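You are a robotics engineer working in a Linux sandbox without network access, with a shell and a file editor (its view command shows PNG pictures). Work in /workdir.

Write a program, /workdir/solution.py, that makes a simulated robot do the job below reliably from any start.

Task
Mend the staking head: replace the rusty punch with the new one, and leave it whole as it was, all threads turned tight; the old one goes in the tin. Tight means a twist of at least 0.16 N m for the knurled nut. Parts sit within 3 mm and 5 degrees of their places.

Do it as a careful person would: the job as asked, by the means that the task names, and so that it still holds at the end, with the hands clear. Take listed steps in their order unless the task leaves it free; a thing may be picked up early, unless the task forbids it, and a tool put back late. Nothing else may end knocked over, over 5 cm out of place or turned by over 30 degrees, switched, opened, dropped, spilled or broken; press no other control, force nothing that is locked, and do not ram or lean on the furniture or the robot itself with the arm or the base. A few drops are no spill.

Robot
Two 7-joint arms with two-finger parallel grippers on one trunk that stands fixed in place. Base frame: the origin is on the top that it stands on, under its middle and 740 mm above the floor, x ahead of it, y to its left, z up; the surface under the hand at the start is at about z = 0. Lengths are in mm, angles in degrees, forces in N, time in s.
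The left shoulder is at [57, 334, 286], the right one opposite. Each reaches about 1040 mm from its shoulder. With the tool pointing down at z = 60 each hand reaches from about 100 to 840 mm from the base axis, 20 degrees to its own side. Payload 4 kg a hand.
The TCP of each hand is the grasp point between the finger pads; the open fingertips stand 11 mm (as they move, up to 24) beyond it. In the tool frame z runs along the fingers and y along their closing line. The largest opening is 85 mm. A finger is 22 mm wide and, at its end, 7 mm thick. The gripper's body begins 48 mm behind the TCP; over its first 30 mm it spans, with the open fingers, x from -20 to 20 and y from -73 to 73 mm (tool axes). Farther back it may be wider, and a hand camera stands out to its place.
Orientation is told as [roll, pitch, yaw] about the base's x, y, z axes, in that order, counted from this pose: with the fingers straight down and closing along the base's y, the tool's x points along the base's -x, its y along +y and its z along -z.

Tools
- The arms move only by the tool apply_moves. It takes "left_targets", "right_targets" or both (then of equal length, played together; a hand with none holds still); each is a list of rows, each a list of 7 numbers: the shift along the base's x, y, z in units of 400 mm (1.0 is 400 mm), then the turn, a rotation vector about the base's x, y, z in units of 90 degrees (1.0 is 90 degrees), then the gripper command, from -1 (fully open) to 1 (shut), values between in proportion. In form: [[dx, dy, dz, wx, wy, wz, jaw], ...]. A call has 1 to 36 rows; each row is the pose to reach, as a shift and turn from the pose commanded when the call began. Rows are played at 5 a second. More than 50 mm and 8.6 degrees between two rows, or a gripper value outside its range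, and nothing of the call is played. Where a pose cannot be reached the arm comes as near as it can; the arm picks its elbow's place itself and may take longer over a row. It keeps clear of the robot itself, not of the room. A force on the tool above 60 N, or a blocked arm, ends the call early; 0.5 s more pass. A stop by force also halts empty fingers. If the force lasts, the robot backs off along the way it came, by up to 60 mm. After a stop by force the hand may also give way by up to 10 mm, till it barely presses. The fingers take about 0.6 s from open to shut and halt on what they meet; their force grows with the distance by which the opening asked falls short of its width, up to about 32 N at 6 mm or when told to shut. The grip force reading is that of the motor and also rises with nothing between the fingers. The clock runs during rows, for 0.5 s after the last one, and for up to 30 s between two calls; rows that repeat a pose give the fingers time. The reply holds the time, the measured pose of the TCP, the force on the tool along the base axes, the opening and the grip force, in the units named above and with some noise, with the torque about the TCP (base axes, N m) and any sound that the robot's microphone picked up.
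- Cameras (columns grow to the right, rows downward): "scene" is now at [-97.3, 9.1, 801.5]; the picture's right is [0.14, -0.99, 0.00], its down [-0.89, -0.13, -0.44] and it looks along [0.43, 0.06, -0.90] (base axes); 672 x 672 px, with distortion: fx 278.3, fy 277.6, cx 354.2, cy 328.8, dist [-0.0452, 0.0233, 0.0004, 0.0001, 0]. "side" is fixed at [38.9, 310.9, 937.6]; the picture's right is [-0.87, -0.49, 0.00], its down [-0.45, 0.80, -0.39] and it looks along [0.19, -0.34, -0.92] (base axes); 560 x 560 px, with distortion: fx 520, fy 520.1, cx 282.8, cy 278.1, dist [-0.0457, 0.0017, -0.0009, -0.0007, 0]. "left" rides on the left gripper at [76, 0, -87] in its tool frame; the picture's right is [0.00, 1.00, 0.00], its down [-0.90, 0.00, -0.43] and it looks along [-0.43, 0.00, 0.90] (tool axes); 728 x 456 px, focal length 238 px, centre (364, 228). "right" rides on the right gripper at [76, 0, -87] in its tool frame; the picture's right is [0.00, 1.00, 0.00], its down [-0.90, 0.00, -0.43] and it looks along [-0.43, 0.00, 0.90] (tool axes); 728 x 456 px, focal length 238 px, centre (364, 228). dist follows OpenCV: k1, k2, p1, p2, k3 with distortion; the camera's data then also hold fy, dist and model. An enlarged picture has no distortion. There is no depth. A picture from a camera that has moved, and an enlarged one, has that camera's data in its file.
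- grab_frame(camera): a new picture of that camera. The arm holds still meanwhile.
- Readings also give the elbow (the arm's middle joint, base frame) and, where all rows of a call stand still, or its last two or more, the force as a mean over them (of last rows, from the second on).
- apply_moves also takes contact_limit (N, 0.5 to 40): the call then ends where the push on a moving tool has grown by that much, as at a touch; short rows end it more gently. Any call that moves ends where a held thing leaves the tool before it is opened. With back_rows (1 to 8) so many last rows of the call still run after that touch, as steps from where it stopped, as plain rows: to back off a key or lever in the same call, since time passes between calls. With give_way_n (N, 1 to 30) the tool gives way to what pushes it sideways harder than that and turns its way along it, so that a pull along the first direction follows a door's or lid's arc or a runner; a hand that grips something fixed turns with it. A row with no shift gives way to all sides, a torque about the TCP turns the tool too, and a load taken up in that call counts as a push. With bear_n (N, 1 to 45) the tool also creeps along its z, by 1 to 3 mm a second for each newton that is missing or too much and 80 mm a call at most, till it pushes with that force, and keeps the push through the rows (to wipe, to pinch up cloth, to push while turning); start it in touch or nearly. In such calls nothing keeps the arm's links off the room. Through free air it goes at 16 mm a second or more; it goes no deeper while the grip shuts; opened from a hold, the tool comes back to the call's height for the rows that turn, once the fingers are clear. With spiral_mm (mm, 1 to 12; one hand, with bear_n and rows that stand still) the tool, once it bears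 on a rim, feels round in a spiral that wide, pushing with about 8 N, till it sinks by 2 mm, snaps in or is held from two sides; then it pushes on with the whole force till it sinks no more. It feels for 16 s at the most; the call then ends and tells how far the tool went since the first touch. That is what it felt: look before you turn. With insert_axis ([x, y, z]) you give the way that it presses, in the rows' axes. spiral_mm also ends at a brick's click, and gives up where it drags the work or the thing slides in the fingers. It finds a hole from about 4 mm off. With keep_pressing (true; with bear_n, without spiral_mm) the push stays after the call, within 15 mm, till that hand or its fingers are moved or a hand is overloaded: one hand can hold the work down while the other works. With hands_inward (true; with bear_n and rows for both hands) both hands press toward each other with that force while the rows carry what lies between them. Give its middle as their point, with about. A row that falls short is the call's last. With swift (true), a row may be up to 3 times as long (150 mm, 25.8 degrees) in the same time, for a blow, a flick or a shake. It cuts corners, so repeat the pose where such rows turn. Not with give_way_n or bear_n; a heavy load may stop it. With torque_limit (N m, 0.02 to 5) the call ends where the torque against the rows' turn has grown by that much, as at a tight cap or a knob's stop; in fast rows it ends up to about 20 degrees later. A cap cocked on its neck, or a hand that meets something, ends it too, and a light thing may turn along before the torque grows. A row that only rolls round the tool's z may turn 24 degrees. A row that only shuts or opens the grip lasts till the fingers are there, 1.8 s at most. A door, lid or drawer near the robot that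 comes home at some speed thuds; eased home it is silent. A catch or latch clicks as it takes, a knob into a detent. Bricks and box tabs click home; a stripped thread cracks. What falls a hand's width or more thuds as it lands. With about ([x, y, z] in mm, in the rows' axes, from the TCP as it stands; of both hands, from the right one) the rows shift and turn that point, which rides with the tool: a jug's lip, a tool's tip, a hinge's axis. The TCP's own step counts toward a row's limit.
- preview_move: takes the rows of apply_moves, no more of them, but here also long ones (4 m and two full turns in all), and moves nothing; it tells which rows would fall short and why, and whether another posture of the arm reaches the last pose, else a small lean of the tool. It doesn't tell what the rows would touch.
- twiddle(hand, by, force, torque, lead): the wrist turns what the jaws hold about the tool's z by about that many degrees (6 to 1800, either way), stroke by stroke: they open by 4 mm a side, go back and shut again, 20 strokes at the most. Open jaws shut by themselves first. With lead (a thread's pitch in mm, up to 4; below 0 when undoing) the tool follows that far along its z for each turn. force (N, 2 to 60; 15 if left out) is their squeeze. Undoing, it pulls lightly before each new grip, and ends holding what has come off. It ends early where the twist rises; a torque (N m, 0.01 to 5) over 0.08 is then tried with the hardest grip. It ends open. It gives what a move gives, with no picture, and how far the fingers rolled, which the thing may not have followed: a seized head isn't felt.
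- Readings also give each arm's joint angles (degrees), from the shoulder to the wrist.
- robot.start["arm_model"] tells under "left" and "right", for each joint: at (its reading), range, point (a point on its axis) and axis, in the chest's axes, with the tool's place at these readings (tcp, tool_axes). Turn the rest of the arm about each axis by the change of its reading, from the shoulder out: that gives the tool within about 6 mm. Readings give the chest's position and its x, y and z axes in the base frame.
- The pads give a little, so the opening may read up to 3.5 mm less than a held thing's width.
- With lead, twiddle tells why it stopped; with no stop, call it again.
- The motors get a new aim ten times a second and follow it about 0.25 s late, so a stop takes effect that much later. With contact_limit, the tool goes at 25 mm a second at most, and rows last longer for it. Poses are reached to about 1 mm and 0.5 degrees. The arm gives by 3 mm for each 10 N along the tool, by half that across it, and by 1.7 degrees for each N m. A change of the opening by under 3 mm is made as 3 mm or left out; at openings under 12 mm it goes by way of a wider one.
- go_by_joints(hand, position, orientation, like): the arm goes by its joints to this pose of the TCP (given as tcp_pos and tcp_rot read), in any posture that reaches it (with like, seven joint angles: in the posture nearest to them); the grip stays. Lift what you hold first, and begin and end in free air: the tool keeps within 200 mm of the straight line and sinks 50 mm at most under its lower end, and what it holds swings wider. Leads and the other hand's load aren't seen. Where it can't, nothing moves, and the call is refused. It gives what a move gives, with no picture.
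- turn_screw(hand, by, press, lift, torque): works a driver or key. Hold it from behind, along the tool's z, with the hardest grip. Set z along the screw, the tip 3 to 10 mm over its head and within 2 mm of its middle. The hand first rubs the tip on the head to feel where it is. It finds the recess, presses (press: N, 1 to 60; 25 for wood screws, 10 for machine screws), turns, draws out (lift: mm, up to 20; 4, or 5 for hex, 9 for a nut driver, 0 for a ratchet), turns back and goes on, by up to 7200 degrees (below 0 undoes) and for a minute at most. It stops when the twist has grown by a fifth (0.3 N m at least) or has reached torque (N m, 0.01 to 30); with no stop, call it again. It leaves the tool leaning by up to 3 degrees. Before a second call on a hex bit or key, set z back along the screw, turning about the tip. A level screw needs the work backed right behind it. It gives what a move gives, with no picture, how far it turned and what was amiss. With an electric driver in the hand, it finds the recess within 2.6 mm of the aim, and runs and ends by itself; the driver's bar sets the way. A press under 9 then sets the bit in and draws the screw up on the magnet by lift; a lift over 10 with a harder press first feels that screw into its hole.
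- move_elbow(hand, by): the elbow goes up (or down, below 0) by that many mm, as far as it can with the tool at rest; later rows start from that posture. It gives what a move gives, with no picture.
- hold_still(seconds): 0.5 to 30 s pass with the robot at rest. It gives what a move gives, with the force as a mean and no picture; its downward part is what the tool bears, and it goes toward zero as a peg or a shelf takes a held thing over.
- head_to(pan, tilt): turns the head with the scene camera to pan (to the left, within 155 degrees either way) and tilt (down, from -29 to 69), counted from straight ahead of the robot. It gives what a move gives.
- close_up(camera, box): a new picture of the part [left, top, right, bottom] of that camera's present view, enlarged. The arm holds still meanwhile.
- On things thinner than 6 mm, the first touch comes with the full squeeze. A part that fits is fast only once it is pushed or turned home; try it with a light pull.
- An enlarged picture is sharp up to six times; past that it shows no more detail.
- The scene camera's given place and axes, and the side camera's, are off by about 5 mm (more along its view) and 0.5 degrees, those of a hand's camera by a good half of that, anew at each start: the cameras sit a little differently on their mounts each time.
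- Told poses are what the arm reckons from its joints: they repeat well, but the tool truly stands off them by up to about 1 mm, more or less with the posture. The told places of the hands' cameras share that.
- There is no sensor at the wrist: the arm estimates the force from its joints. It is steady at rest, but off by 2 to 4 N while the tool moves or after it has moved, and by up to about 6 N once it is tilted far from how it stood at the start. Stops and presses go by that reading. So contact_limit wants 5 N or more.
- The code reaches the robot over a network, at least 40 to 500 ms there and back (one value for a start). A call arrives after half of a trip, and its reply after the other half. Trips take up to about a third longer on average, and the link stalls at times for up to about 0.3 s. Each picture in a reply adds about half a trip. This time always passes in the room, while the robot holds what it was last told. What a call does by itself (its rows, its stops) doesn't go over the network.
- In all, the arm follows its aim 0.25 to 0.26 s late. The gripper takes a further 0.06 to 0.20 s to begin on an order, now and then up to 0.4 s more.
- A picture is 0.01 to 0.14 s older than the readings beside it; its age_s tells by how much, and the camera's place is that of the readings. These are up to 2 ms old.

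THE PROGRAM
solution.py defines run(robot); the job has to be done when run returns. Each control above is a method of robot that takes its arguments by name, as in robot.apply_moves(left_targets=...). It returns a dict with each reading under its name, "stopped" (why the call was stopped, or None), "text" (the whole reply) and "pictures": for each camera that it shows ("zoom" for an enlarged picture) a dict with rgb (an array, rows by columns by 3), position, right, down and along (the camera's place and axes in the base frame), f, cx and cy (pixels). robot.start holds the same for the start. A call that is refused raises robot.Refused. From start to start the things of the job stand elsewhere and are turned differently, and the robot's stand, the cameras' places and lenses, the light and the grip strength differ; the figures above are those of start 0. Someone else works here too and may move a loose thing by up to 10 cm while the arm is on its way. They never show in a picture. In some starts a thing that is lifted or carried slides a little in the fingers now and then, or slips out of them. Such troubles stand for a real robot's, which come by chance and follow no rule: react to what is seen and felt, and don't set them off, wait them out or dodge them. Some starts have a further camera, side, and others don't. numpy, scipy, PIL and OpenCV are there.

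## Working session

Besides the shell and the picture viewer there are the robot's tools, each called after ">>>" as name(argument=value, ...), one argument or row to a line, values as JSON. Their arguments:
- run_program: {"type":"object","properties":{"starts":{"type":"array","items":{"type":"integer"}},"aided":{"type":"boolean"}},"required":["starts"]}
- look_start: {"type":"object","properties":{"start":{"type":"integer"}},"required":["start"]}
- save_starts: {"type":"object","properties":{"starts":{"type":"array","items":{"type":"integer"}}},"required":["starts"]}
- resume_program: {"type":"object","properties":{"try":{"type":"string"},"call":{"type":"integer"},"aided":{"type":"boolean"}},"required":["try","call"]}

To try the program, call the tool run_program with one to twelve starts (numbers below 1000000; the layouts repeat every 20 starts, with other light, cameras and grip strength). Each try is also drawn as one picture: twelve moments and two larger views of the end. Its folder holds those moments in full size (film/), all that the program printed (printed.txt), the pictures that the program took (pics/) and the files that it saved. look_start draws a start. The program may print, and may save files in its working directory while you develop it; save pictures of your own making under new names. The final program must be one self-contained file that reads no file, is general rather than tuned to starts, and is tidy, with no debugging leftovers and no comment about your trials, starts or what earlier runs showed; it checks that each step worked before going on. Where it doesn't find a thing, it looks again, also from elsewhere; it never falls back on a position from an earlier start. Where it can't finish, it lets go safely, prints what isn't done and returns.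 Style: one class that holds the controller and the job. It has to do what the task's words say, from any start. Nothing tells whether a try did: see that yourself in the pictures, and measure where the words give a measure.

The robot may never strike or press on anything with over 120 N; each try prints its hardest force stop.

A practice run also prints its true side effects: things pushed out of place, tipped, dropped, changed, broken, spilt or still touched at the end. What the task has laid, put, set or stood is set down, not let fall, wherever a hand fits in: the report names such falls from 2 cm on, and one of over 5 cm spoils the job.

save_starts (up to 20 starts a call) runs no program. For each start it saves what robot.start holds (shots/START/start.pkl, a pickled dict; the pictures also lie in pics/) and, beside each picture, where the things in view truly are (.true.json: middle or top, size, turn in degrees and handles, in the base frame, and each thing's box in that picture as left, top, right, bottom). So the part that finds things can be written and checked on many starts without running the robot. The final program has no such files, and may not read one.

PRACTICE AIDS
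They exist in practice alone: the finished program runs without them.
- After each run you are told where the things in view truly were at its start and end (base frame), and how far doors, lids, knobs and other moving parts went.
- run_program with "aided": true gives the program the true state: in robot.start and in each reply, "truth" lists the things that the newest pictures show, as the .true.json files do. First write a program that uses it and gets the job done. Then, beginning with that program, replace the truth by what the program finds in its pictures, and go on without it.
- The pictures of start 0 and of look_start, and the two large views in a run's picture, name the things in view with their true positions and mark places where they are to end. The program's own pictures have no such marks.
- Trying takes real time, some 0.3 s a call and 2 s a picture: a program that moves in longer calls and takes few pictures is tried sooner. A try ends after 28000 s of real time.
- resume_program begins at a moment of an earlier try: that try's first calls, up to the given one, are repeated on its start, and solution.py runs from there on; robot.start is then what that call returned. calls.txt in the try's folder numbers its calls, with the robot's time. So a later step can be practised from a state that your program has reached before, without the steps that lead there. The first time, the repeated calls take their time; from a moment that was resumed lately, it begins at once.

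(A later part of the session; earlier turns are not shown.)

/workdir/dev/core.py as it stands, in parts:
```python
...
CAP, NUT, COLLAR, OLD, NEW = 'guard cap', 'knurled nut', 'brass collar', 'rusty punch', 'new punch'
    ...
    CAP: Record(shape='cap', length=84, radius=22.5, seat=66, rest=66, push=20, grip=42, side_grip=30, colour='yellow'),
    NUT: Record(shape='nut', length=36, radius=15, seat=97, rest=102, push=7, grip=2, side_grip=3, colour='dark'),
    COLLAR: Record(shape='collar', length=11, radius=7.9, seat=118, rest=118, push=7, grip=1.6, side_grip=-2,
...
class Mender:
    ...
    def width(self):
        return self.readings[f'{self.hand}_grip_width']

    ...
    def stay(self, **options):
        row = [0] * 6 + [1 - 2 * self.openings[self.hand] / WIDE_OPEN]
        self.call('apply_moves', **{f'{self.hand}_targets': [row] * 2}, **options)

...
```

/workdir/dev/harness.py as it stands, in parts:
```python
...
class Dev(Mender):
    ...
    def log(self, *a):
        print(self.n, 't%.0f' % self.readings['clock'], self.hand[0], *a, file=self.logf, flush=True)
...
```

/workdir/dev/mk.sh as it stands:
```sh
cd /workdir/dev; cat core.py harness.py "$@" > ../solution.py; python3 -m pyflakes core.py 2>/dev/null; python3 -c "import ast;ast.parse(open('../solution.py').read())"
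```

View /tmp/m.png

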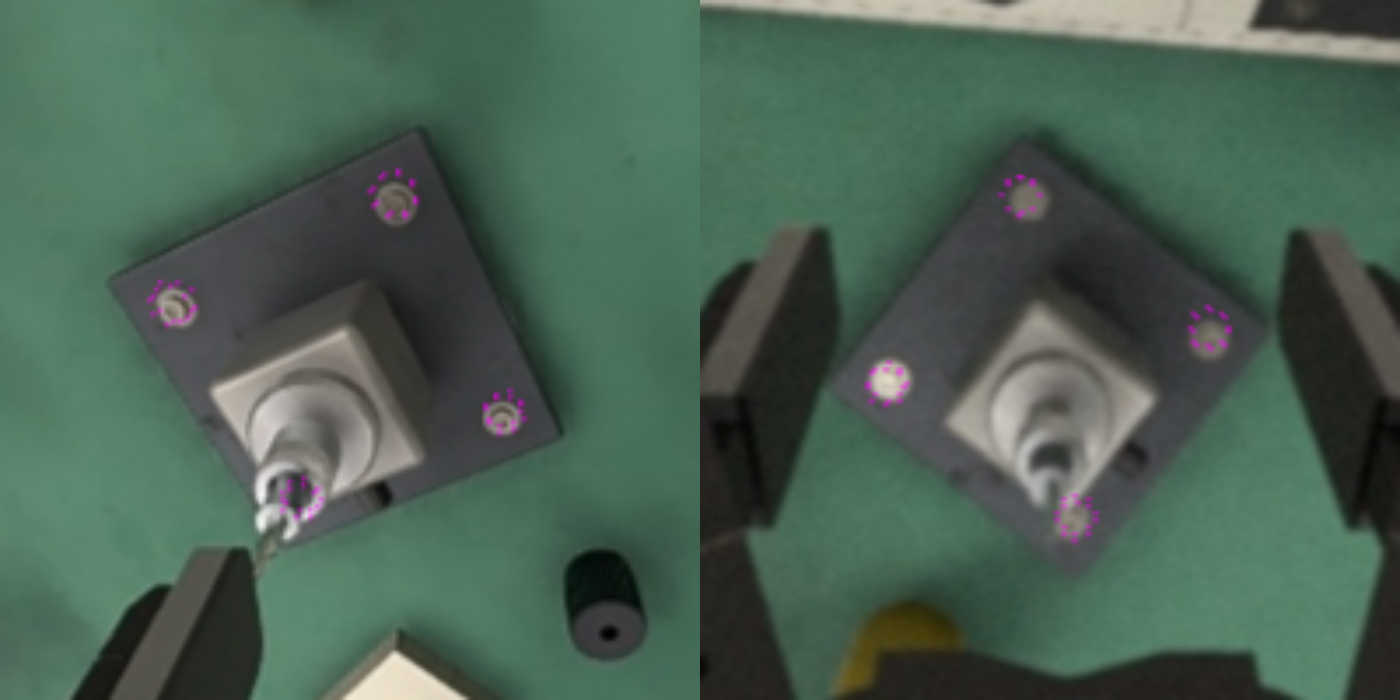

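```bash
cd /workdir/dev; sed -i "s/length=36, radius=15, seat=97/length=36, radius=15, seat=98/" core.py; cat > f_drop.py <<'E'
class F(Dev):
    COUNT = 3
    def run(self):
        self.rng = np.random.default_rng(int(abs(sum(self.robot.start['left_tcp_pos']) * 1000 + self.robot.start['pictures']['left']['rgb'].sum())))
        carries = [('take off the ' + CAP), 'take off the ' + NUT, 'take off the ' + COLLAR, 'put the ' + OLD, 'fit the ' + NEW, 'fit the ' + COLLAR, 'fit the ' + NUT, 'fit the ' + CAP]
        w = np.array([1, 1, 1.3, 1.3, 2.2, 1.3, 1, 1]); self.plan = list(self.rng.choice(carries, self.COUNT, replace=False, p=w / w.sum())); self.armed = False
        super().run()
    def attempt(self, title, step, arguments):
        self.armed = any(title.startswith(p) for p in self.plan)
        return super().attempt(title, step, arguments)
    def call(self, name, **kw):
        key = self.hand + '_targets'
        if self.armed and self.held and name == 'apply_moves' and len(kw) == 1 and len(kw[key]) >= 5 and np.hypot(*kw[key][-1][:2]) * 400 > 60:
            rows = [list(r) for r in kw[key]][:30]; k = int(self.rng.integers(1, len(rows)))
            rows = rows[:k + 3] + [rows[min(k + 2, len(rows) - 1)]] * 5
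            rows = [r[:6] + [1 - 2 * (self.width() + 9) / 85 if k <= i < k + 4 else 1] for i, r in enumerate(rows)]
            self.armed = False; print('INJECT', self.held.part, self.n + 1); self.log('INJECT', self.held.part, k)
            try:
                super().call(name, **{key: rows}); self.stay()
            finally: pass
        return super().call(name, **kw)
DEV = F
E
sh mk.sh f_drop.py
```

```text
(no output)
```

>>> run_program(
  starts=[27,37,39,20,21,22,23,24,25,29,31,36],
  aided=true,
)

```text
start 27: the program ran to its end; ended at 762 s after 365 calls; force stops 0; side effects: none; picture: runs/024_start27/film.png
truly, at the start (base frame, mm): staking head middle [178.0, 57.0, 52.0], turned -63.0 degrees; new punch middle [178.0, -175.0, 30.0], turned -75.0 degrees; guard cap middle [178.0, 57.0, 108.0], turned -63.0 degrees; tin top [236.0, 232.0, 4.0], turned -74.0 degrees; staking head leaflet middle [532.0, -9.0, 133.0], turned -73.0 degrees; blue air hose middle [493.0, 390.0, 4.0]; punch block middle [170.0, -177.0, 8.0], turned -75.0 degrees; blue hose plug middle [471.0, 502.0, 7.0], turned 180.0 degrees; blue hose plug middle [515.0, 502.0, 7.0], turned -180.0 degrees; blue hose plug middle [557.0, 502.0, 7.0], turned -180.0 degrees; tin middle [236.0, 232.0, 13.0], turned -74.0 degrees; black air hose middle [493.0, -345.0, 4.0]
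truly, at the end (base frame, mm): staking head middle [178.0, 57.0, 52.0], turned -63.0 degrees; new punch middle [178.0, 57.0, 118.0], turned -60.0 degrees; guard cap middle [178.0, 57.0, 108.0], turned -2.0 degrees; rusty punch middle [237.0, 234.0, 28.0], turned -98.0 degrees; tin top [236.0, 232.0, 4.0], turned -74.0 degrees; black hose plug middle [471.0, -457.0, 7.0], turned 0.0 degrees; blue hose plug middle [471.0, 502.0, 7.0], turned 180.0 degrees; black hose plug middle [515.0, -457.0, 7.0], turned 0.0 degrees; blue hose plug middle [515.0, 502.0, 7.0], turned -180.0 degrees; blue air hose middle [493.0, 390.0, 4.0]; black air hose middle [493.0, -345.0, 4.0]; black hose plug middle [557.0, -457.0, 7.0], turned 0.0 degrees; blue hose plug middle [557.0, 502.0, 7.0], turned -180.0 degrees
INJECT guard cap 33
Trying to take off the guard cap: the guard cap left the fingers.
search guard cap 38
INJECT brass collar 117
Trying to take off the brass collar: the brass collar left the fingers.
search brass collar 122
search brass collar 222
INJECT brass collar 249
Trying to fit the brass collar: the brass collar left the fingers.
search brass collar 254
The staking head is mended.

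start 37: the program ran to its end; ended at 625 s after 416 calls; force stops 0; side effects: none; picture: runs/024_start37/film.png
truly, at the start (base frame, mm): staking head middle [291.0, 19.0, 52.0], turned -163.0 degrees; new punch middle [178.0, -147.0, 30.0], turned -101.0 degrees; guard cap middle [291.0, 19.0, 108.0], turned -163.0 degrees; tin top [220.0, 290.0, 4.0], turned -84.0 degrees; staking head leaflet middle [545.0, 69.0, 133.0], turned -101.0 degrees; blue air hose middle [493.0, 440.0, 4.0]; black air hose middle [493.0, -295.0, 4.0]; tin middle [220.0, 290.0, 13.0], turned -84.0 degrees; punch block middle [170.0, -145.0, 8.0], turned -101.0 degrees; blue hose plug middle [471.0, 552.0, 7.0], turned 180.0 degrees; black hose plug middle [471.0, -407.0, 7.0], turned 0.0 degrees; blue hose plug middle [515.0, 552.0, 7.0], turned -180.0 degrees; black hose plug middle [515.0, -407.0, 7.0], turned 0.0 degrees; blue hose plug middle [557.0, 552.0, 7.0], turned -180.0 degrees; black hose plug middle [557.0, -407.0, 7.0], turned 0.0 degrees
truly, at the end (base frame, mm): staking head middle [291.0, 19.0, 52.0], turned -163.0 degrees; new punch middle [178.0, -147.0, 30.0], turned -101.0 degrees; brass collar middle [310.0, 160.0, 6.0], turned -131.0 degrees; knurled nut middle [319.0, -150.0, 18.0], turned 169.0 degrees; guard cap middle [170.0, 130.0, 42.0], turned -143.0 degrees; rusty punch middle [359.0, -270.0, 5.0], turned 90.0 degrees; tin top [220.0, 290.0, 4.0], turned -84.0 degrees; black hose plug middle [471.0, -407.0, 7.0], turned 0.0 degrees; blue hose plug middle [471.0, 552.0, 7.0], turned 180.0 degrees; blue air hose middle [493.0, 440.0, 4.0]; black hose plug middle [515.0, -407.0, 7.0], turned 0.0 degrees; blue hose plug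 middle [515.0, 552.0, 7.0], turned -180.0 degrees; black hose plug middle [557.0, -407.0, 7.0], turned 0.0 degrees; blue hose plug middle [557.0, 552.0, 7.0], turned -180.0 degrees; black air hose middle [493.0, -295.0, 4.0]; tin middle [220.0, 290.0, 13.0], turned -84.0 degrees
INJECT knurled nut 71
Trying to take off the knurled nut: the knurled nut left the fingers.
search knurled nut 76
Trying to put the rusty punch in the tin: no clear way leads there.
Trying to put the rusty punch in the tin: no clear way leads there.
Trying to put the rusty punch in the tin: no clear way leads there.
Trying to put the rusty punch in the tin: no clear way leads there.
Setting down: the rusty punch left the fingers.
search rusty punch 346
Trying to put the rusty punch in the tin: no clear way leads there.
Not done: put the rusty punch in the tin; fit the new punch; fit the brass collar; fit the knurled nut; fit the guard cap; take the hands away

start 39: the program ran to its end; ended at 361 s after 170 calls; force stops 0; side effects: rusty punch was dropped, not set down; picture: runs/024_start39/film.png
truly, at the start (base frame, mm): staking head middle [182.0, -22.0, 52.0], turned -114.0 degrees; new punch middle [194.0, -230.0, 30.0], turned -110.0 degrees; guard cap middle [182.0, -22.0, 108.0], turned -114.0 degrees; tin top [184.0, 142.0, 4.0], turned -91.0 degrees; staking head leaflet middle [537.0, -118.0, 133.0], turned -106.0 degrees; punch block middle [187.0, -227.0, 8.0], turned -110.0 degrees; blue air hose middle [493.0, 290.0, 4.0]; black air hose middle [493.0, -445.0, 4.0]; tin middle [184.0, 142.0, 13.0], turned -91.0 degrees; blue hose plug middle [471.0, 402.0, 7.0], turned 180.0 degrees; black hose plug middle [471.0, -557.0, 7.0], turned 0.0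 degrees; blue hose plug middle [515.0, 402.0, 7.0], turned -180.0 degrees; blue hose plug middle [557.0, 402.0, 7.0], turned -180.0 degrees; black hose plug middle [515.0, -557.0, 7.0], turned 0.0 degrees
truly, at the end (base frame, mm): staking head middle [182.0, -22.0, 52.0], turned -114.0 degrees; new punch middle [194.0, -230.0, 30.0], turned -110.0 degrees; brass collar middle [350.0, 190.0, 6.0], turned -129.0 degrees; knurled nut middle [310.0, -140.0, 18.0], turned -138.0 degrees; guard cap middle [340.0, 70.0, 42.0], turned -129.0 degrees; rusty punch middle [213.0, 67.0, 5.0], turned 96.0 degrees; tin top [184.0, 142.0, 4.0], turned -91.0 degrees; blue hose plug middle [471.0, 402.0, 7.0], turned 180.0 degrees; black hose plug middle [471.0, -557.0, 7.0], turned 0.0 degrees; black air hose middle [493.0, -445.0, 4.0]; blue hose plug middle [515.0, 402.0, 7.0], turned -180.0 degrees; black hose plug middle [515.0, -557.0, 7.0], turned 0.0 degrees; blue hose plug middle [557.0, 402.0, 7.0], turned -180.0 degrees; black hose plug middle [557.0, -557.0, 7.0], turned 0.0 degrees; blue air hose middle [493.0, 290.0, 4.0]
INJECT rusty punch 105
Trying to put the rusty punch in the tin: the rusty punch left the fingers.
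search rusty punch 110
search rusty punch 131
make room rusty punch 165
Trying to put the rusty punch in the tin: neither hand gets to the rusty punch.
make room rusty punch 168
Trying to put the rusty punch in the tin: neither hand gets to the rusty punch.
make room rusty punch 169
Trying to put the rusty punch in the tin: neither hand gets to the rusty punch.
make room rusty punch 170
Trying to put the rusty punch in the tin: neither hand gets to the rusty punch.
Not done: put the rusty punch in the tin; fit the new punch; fit the brass collar; fit the knurled nut; fit the guard cap; take the hands away

start 20: the program ran to its end; ended at 761 s after 360 calls; force stops 0; side effects: none; picture: runs/024_start20/film.png
truly, at the start (base frame, mm): staking head middle [277.0, 8.0, 52.0], turned -124.0 degrees; new punch middle [216.0, -196.0, 30.0], turned -114.0 degrees; guard cap middle [277.0, 8.0, 108.0], turned -124.0 degrees; tin top [183.0, 233.0, 4.0], turned -87.0 degrees; staking head leaflet middle [540.0, 4.0, 133.0], turned -91.0 degrees; black air hose middle [493.0, -345.0, 4.0]; blue air hose middle [493.0, 390.0, 4.0]; tin middle [183.0, 233.0, 13.0], turned -87.0 degrees; punch block middle [209.0, -193.0, 8.0], turned -114.0 degrees; black hose plug middle [471.0, -457.0, 7.0], turned 0.0 degrees; blue hose plug middle [471.0, 502.0, 7.0], turned 180.0 degrees; black hose plug middle [515.0, -457.0, 7.0], turned 0.0 degrees; blue hose plug middle [515.0, 502.0, 7.0], turned -180.0 degrees; black hose plug middle [557.0, -457.0, 7.0], turned 0.0 degrees
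truly, at the end (base frame, mm): staking head middle [277.0, 9.0, 52.0], turned -124.0 degrees; new punch middle [277.0, 9.0, 118.0], turned -101.0 degrees; guard cap middle [277.0, 9.0, 108.0], turned 5.0 degrees; rusty punch middle [181.0, 235.0, 28.0], turned -163.0 degrees; tin top [181.0, 233.0, 4.0], turned -87.0 degrees; black hose plug middle [471.0, -457.0, 7.0], turned 0.0 degrees; blue hose plug middle [471.0, 502.0, 7.0], turned 180.0 degrees; black hose plug middle [515.0, -457.0, 7.0], turned 0.0 degrees; blue hose plug middle [515.0, 502.0, 7.0], turned -180.0 degrees; blue air hose middle [493.0, 390.0, 4.0]; black air hose middle [493.0, -345.0, 4.0]; black hose plug middle [557.0, -457.0, 7.0], turned 0.0 degrees; blue hose plug middle [557.0, 502.0, 7.0], turned -180.0 degrees
INJECT guard cap 33
Trying to take off the guard cap: the guard cap left the fingers.
search guard cap 38
INJECT brass collar 193
Trying to fit the brass collar: the brass collar left the fingers.
search brass collar 198
INJECT knurled nut 268
Trying to fit the knurled nut: the knurled nut left the fingers.
search knurled nut 273
The staking head is mended.

start 21: the program ran to its end; ended at 968 s after 519 calls; force stops 0; side effects: none; picture: runs/024_start21/film.png
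truly, at the start (base frame, mm): staking head middle [227.0, 15.0, 52.0], turned -43.0 degrees; new punch middle [205.0, -161.0, 30.0], turned -80.0 degrees; guard cap middle [227.0, 15.0, 108.0], turned -43.0 degrees; tin top [231.0, 238.0, 4.0], turned -106.0 degrees; staking head leaflet middle [540.0, 43.0, 133.0], turned -84.0 degrees; tin middle [231.0, 238.0, 13.0], turned -106.0 degrees; punch block middle [197.0, -162.0, 8.0], turned -80.0 degrees; blue air hose middle [493.0, 390.0, 4.0]
truly, at the end (base frame, mm): staking head middle [227.0, 15.0, 52.0], turned -43.0 degrees; new punch middle [227.0, 15.0, 118.0], turned 57.0 degrees; knurled nut middle [227.0, 15.0, 115.0], turned -46.0 degrees; guard cap middle [227.0, 15.0, 108.0], turned -171.0 degrees; rusty punch middle [233.0, 240.0, 28.0], turned -103.0 degrees; tin top [231.0, 238.0, 4.0], turned -106.0 degrees; black hose plug middle [471.0, -457.0, 7.0], turned 0.0 degrees; blue hose plug middle [471.0, 502.0, 7.0], turned 180.0 degrees; black hose plug middle [515.0, -457.0, 7.0], turned 0.0 degrees; blue hose plug middle [515.0, 502.0, 7.0], turned -180.0 degrees; blue air hose middle [493.0, 390.0, 4.0]; black air hose middle [493.0, -345.0, 4.0]; black hose plug middle [557.0, -457.0, 7.0], turned 0.0 degrees; blue hose plug middle [557.0, 502.0, 7.0], turned -180.0 degrees
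INJECT guard cap 33
Trying to take off the guard cap: the guard cap left the fingers.
search guard cap 38
slid knurled nut 114
INJECT new punch 178
Trying to fit the new punch: the new punch left the fingers.
search new punch 183
search new punch 223
search new punch 259
search new punch 297
INJECT brass collar 403
Trying to fit the brass collar: the brass collar left the fingers.
search brass collar 408
The staking head is mended.

start 22: the program ran to its end; ended at 389 s after 197 calls; force stops 0; side effects: rusty punch on the floor; rusty punch was dropped, not set down; picture: runs/024_start22/film.png
truly, at the start (base frame, mm): staking head middle [213.0, 82.0, 52.0], turned 7.0 degrees; new punch middle [84.0, 229.0, 30.0], turned 78.0 degrees; guard cap middle [213.0, 82.0, 108.0], turned 7.0 degrees; tin top [104.0, -111.0, 4.0], turned 81.0 degrees
truly, at the end (base frame, mm): staking head middle [213.0, 82.0, 52.0], turned 7.0 degrees; new punch middle [84.0, 229.0, 30.0], turned 78.0 degrees; brass collar middle [290.0, 200.0, 6.0], turned 52.0 degrees; knurled nut middle [229.0, 240.0, 18.0], turned 1.0 degrees; guard cap middle [260.0, -60.0, 42.0], turned -9.0 degrees; tin top [104.0, -111.0, 4.0], turned 81.0 degrees
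slid knurled nut 71
INJECT rusty punch 115
Trying to put the rusty punch in the tin: the rusty punch left the fingers.
search rusty punch 120
make room rusty punch 192
Trying to put the rusty punch in the tin: neither hand gets to the rusty punch.
make room rusty punch 195
Trying to put the rusty punch in the tin: neither hand gets to the rusty punch.
make room rusty punch 196
Trying to put the rusty punch in the tin: neither hand gets to the rusty punch.
make room rusty punch 197
Trying to put the rusty punch in the tin: neither hand gets to the rusty punch.
Not done: put the rusty punch in the tin; fit the new punch; fit the brass collar; fit the knurled nut; fit the guard cap; take the hands away

start 23: the program ran to its end; ended at 1030 s after 597 calls; force stops 0; side effects: punch nut on the floor; picture: runs/024_start23/film.png
truly, at the start (base frame, mm): staking head middle [230.0, 73.0, 52.0], turned 100.0 degrees; new punch middle [173.0, 243.0, 30.0], turned 88.0 degrees; guard cap middle [230.0, 73.0, 108.0], turned 100.0 degrees; tin top [130.0, -184.0, 4.0], turned 91.0 degrees; punch block middle [181.0, 243.0, 8.0], turned 88.0 degrees; tin middle [130.0, -184.0, 13.0], turned 91.0 degrees
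truly, at the end (base frame, mm): staking head middle [230.0, 74.0, 52.0], turned 100.0 degrees; new punch middle [230.0, 74.0, 118.0], turned -80.0 degrees; brass collar middle [230.0, 74.0, 124.0], turned 12.0 degrees; knurled nut middle [956.0, -146.0, -725.0], turned 12.0 degrees; guard cap middle [280.0, -90.0, 42.0], turned 80.0 degrees; rusty punch middle [134.0, -182.0, 28.0], turned -145.0 degrees; tin top [130.0, -184.0, 4.0], turned 91.0 degrees
INJECT rusty punch 117
Trying to put the rusty punch in the tin: the rusty punch left the fingers.
search rusty punch 122
INJECT new punch 169
Trying to fit the new punch: the new punch left the fingers.
search new punch 174
INJECT brass collar 289
Trying to fit the brass collar: the brass collar left the fingers.
search brass collar 294
Trying to fit the knurled nut: the knurled nut left the fingers.
search knurled nut 345
Trying to fit the knurled nut: the right arm stopped short (stopped in row 19 (right hand): the arm was blocked (upper arm on something outside); the commanded pose is now the measured one).
Trying to fit the knurled nut: the right arm stopped short (stopped in row 1 (right hand): the arm was blocked (upper arm on something outside); the commanded pose is now the measured one).
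Trying to fit the knurled nut: the right arm stopped short (stopped in row 1 (right hand): the arm was blocked (upper arm on something outside); the commanded pose is now the measured one).
search knurled nut 372
search knurled nut 406
search knurled nut 440
search knurled nut 478
search knurled nut 516
search knurled nut 556
Trying to fit the knurled nut: the fingers do not get round the knurled nut.
Not done: fit the knurled nut; fit the guard cap; take the hands away

start 24: the program ran to its end; ended at 671 s after 325 calls; force stops 0; side effects: none; picture: runs/024_start24/film.png
truly, at the start (base frame, mm): staking head middle [136.0, -117.0, 52.0], turned -121.0 degrees; new punch middle [200.0, -270.0, 30.0], turned -97.0 degrees; guard cap middle [136.0, -117.0, 108.0], turned -121.0 degrees; tin top [192.0, 125.0, 4.0], turned -99.0 degrees; staking head leaflet middle [518.0, -107.0, 133.0], turned -95.0 degrees; black hose plug middle [471.0, -557.0, 7.0], turned 0.0 degrees; black air hose middle [493.0, -445.0, 4.0]; black hose plug middle [515.0, -557.0, 7.0], turned 0.0 degrees; black hose plug middle [557.0, -557.0, 7.0], turned 0.0 degrees; punch block middle [192.0, -269.0, 8.0], turned -97.0 degrees
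truly, at the end (base frame, mm): staking head middle [136.0, -117.0, 52.0], turned -121.0 degrees; new punch middle [136.0, -117.0, 118.0], turned -87.0 degrees; brass collar middle [136.0, -117.0, 124.0], turned -123.0 degrees; guard cap middle [136.0, -117.0, 108.0], turned -125.0 degrees; rusty punch middle [194.0, 136.0, 9.0], turned 90.0 degrees; tin top [192.0, 125.0, 4.0], turned -99.0 degrees; blue hose plug middle [471.0, 402.0, 7.0], turned 180.0 degrees; black hose plug middle [471.0, -557.0, 7.0], turned 0.0 degrees; black air hose middle [493.0, -445.0, 4.0]; blue hose plug middle [515.0, 402.0, 7.0], turned -180.0 degrees; black hose plug middle [515.0, -557.0, 7.0], turned 0.0 degrees; blue hose plug middle [557.0, 402.0, 7.0], turned -180.0 degrees; black hose plug middle [557.0, -557.0, 7.0], turned 0.0 degrees; blue air hose middle [493.0, 290.0, 4.0]
INJECT knurled nut 80
Trying to take off the knurled nut: the knurled nut left the fingers.
search knurled nut 85
INJECT brass collar 126
Trying to take off the brass collar: the brass collar left the fingers.
search brass collar 131
INJECT rusty punch 172
Trying to put the rusty punch in the tin: the rusty punch left the fingers.
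search rusty punch 177
The staking head is mended.

start 25: the program ran to its end; ended at 1269 s after 843 calls; force stops 0; side effects: none; picture: runs/024_start25/film.png
truly, at the start (base frame, mm): staking head middle [173.0, 0.0, 52.0], turned 66.0 degrees; new punch middle [74.0, 192.0, 30.0], turned 100.0 degrees; guard cap middle [173.0, 0.0, 108.0], turned 66.0 degrees; tin top [19.0, -173.0, 4.0], turned 109.0 degrees
truly, at the end (base frame, mm): staking head middle [173.0, 0.0, 52.0], turned 67.0 degrees; new punch middle [133.0, 51.0, 19.0], turned -156.0 degrees; brass collar middle [160.0, 129.0, 6.0], turned 94.0 degrees; knurled nut middle [250.0, -100.0, 18.0], turned -43.0 degrees; guard cap middle [210.0, 210.0, 42.0], turned -52.0 degrees; rusty punch middle [21.0, -170.0, 28.0], turned 1.0 degrees; tin top [19.0, -173.0, 4.0], turned 109.0 degrees
INJECT guard cap 33
Trying to take off the guard cap: the guard cap left the fingers.
search guard cap 38
INJECT new punch 181
Trying to fit the new punch: the new punch left the fingers.
search new punch 186
Trying to fit the new punch: the fingers do not get round the new punch.
search new punch 305
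Trying to fit the new punch: the right arm stopped short (out of reach).
search new punch 343
search new punch 399
search new punch 444
search new punch 505
search new punch 564
search new punch 624
Trying to fit the new punch: the right arm stopped short (out of reach).
search new punch 663
search new punch 704
search new punch 763
make room new punch 841
Trying to fit the new punch: neither hand gets to the new punch.
Not done: fit the new punch; fit the brass collar; fit the knurled nut; fit the guard cap; take the hands away

start 29: the program ran to its end; ended at 850 s after 487 calls; force stops 2, the hardest at 60 N; side effects: none; picture: runs/024_start29/film.png
truly, at the start (base frame, mm): staking head middle [158.0, -65.0, 52.0], turned -83.0 degrees; new punch middle [115.0, -219.0, 30.0], turned -90.0 degrees; guard cap middle [158.0, -65.0, 108.0], turned -83.0 degrees; tin top [96.0, 170.0, 4.0], turned -63.0 degrees; staking head leaflet middle [426.0, -33.0, 133.0], turned -82.0 degrees; black hose plug middle [457.0, -507.0, 7.0], turned 0.0 degrees; black hose plug middle [415.0, -507.0, 7.0], turned 0.0 degrees; black hose plug middle [371.0, -507.0, 7.0], turned 0.0 degrees; black air hose middle [393.0, -395.0, 4.0]
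truly, at the end (base frame, mm): staking head middle [157.0, -65.0, 52.0], turned -84.0 degrees; new punch middle [53.0, -46.0, 5.0], turned 55.0 degrees; brass collar middle [280.0, -150.0, 6.0], turned -39.0 degrees; knurled nut middle [192.0, 70.0, 15.0], turned 10.0 degrees; guard cap middle [243.0, 237.0, 23.0], turned -30.0 degrees; rusty punch middle [97.0, 173.0, 28.0], turned -119.0 degrees; tin top [95.0, 171.0, 4.0], turned -63.0 degrees; blue hose plug middle [371.0, 452.0, 7.0], turned 180.0 degrees; black hose plug middle [371.0, -507.0, 7.0], turned 0.0 degrees; blue hose plug middle [415.0, 452.0, 7.0], turned -180.0 degrees; black hose plug middle [415.0, -507.0, 7.0], turned 0.0 degrees; blue hose plug middle [457.0, 452.0, 7.0], turned -180.0 degrees; black hose plug middle [457.0, -507.0, 7.0], turned 0.0 degrees; black air hose middle [393.0, -395.0, 4.0]; blue air hose middle [393.0, 340.0, 4.0]
INJECT guard cap 31
Trying to take off the guard cap: the guard cap left the fingers.
search guard cap 38
INJECT knurled nut 110
Trying to take off the knurled nut: the knurled nut left the fingers.
search knurled nut 116
Trying to take off the brass collar: the right arm stopped short (stopped in row 3 (right hand): the force on the tool passed its limit at 60 N (the readings are from after the stop); the commanded pose is now the measured one).
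Setting down: the right arm stopped short (stopped in row 3 (right hand): the force on the tool passed its limit at 60 N (the readings are from after the stop); the commanded pose is now the measured one).
search brass collar 168
INJECT new punch 256
Trying to fit the new punch: the new punch left the fingers.
search new punch 261
search new punch 307
search new punch 355
Trying to fit the new punch: the new punch is not found.
search new punch 447
make room new punch 483
Trying to fit the new punch: neither hand gets to the new punch.
make room new punch 486
Trying to fit the new punch: neither hand gets to the new punch.
make room new punch 487
Trying to fit the new punch: neither hand gets to the new punch.
Not done: fit the new punch; fit the brass collar; fit the knurled nut; fit the guard cap; take the hands away

start 31: the program ran to its end; ended at 102 s after 66 calls; force stops 0; side effects: none; picture: runs/024_start31/film.png
truly, at the start (base frame, mm): staking head middle [181.0, 89.0, 52.0], turned 20.0 degrees; new punch middle [109.0, 234.0, 30.0], turned 92.0 degrees; guard cap middle [181.0, 89.0, 108.0], turned 20.0 degrees; tin top [68.0, -139.0, 4.0], turned 87.0 degrees
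truly, at the end (base frame, mm): staking head middle [181.0, 89.0, 52.0], turned 20.0 degrees; new punch middle [109.0, 234.0, 30.0], turned 92.0 degrees; knurled nut middle [181.0, 89.0, 115.0], turned 20.0 degrees; guard cap middle [204.0, 7.0, 31.0], turned 18.0 degrees; rusty punch middle [181.0, 89.0, 118.0], turned 20.0 degrees; tin top [68.0, -139.0, 4.0], turned 87.0 degrees
INJECT guard cap 31
Trying to take off the guard cap: the guard cap left the fingers.
search guard cap 36
make room guard cap 61
Trying to take off the guard cap: neither hand gets to the guard cap.
make room guard cap 64
Trying to take off the guard cap: neither hand gets to the guard cap.
make room guard cap 65
Trying to take off the guard cap: neither hand gets to the guard cap.
make room guard cap 66
Trying to take off the guard cap: neither hand gets to the guard cap.
Not done: take off the guard cap; take off the knurled nut; take off the brass collar; put the rusty punch in the tin; fit the new punch; fit the brass collar; fit the knurled nut; fit the guard cap; take the hands away

start 36: the program ran to its end; ended at 795 s after 417 calls; force stops 0; side effects: none; picture: runs/024_start36/film.png
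truly, at the start (base frame, mm): staking head middle [141.0, 111.0, 52.0], turned -51.0 degrees; new punch middle [206.0, -41.0, 30.0], turned -83.0 degrees; guard cap middle [141.0, 111.0, 108.0], turned -51.0 degrees; tin top [188.0, 322.0, 4.0], turned -94.0 degrees; blue hose plug middle [471.0, 602.0, 7.0], turned 180.0 degrees; blue hose plug middle [515.0, 602.0, 7.0], turned -180.0 degrees; blue hose plug middle [557.0, 602.0, 7.0], turned -180.0 degrees; blue air hose middle [493.0, 490.0, 4.0]; staking head leaflet middle [513.0, 129.0, 133.0], turned -87.0 degrees; punch block middle [198.0, -42.0, 8.0], turned -83.0 degrees
truly, at the end (base frame, mm): staking head middle [141.0, 111.0, 52.0], turned -49.0 degrees; new punch middle [141.0, 111.0, 118.0], turned -61.0 degrees; guard cap middle [141.0, 111.0, 108.0], turned -85.0 degrees; rusty punch middle [189.0, 324.0, 28.0], turned -119.0 degrees; tin top [188.0, 322.0, 4.0], turned -94.0 degrees; blue air hose middle [493.0, 490.0, 4.0]; black hose plug middle [471.0, -357.0, 7.0], turned 0.0 degrees; blue hose plug middle [471.0, 602.0, 7.0], turned 180.0 degrees; black hose plug middle [515.0, -357.0, 7.0], turned 0.0 degrees; blue hose plug middle [515.0, 602.0, 7.0], turned -180.0 degrees; black hose plug middle [557.0, -357.0, 7.0], turned 0.0 degrees; blue hose plug middle [557.0, 602.0, 7.0], turned -180.0 degrees; tin middle [188.0, 322.0, 13.0], turned -94.0 degrees
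INJECT guard cap 31
Trying to take off the guard cap: the guard cap left the fingers.
search guard cap 36
INJECT knurled nut 98
Trying to take off the knurled nut: the knurled nut left the fingers.
search knurled nut 103
INJECT brass collar 203
Trying to fit the brass collar: the brass collar left the fingers.
search brass collar 208
Trying to fit the knurled nut: the knurled nut left the fingers.
search knurled nut 260
Trying to fit the knurled nut: the knurled nut left the fingers.
search knurled nut 307
slid knurled nut 333
slid guard cap 387
The staking head is mended.
```

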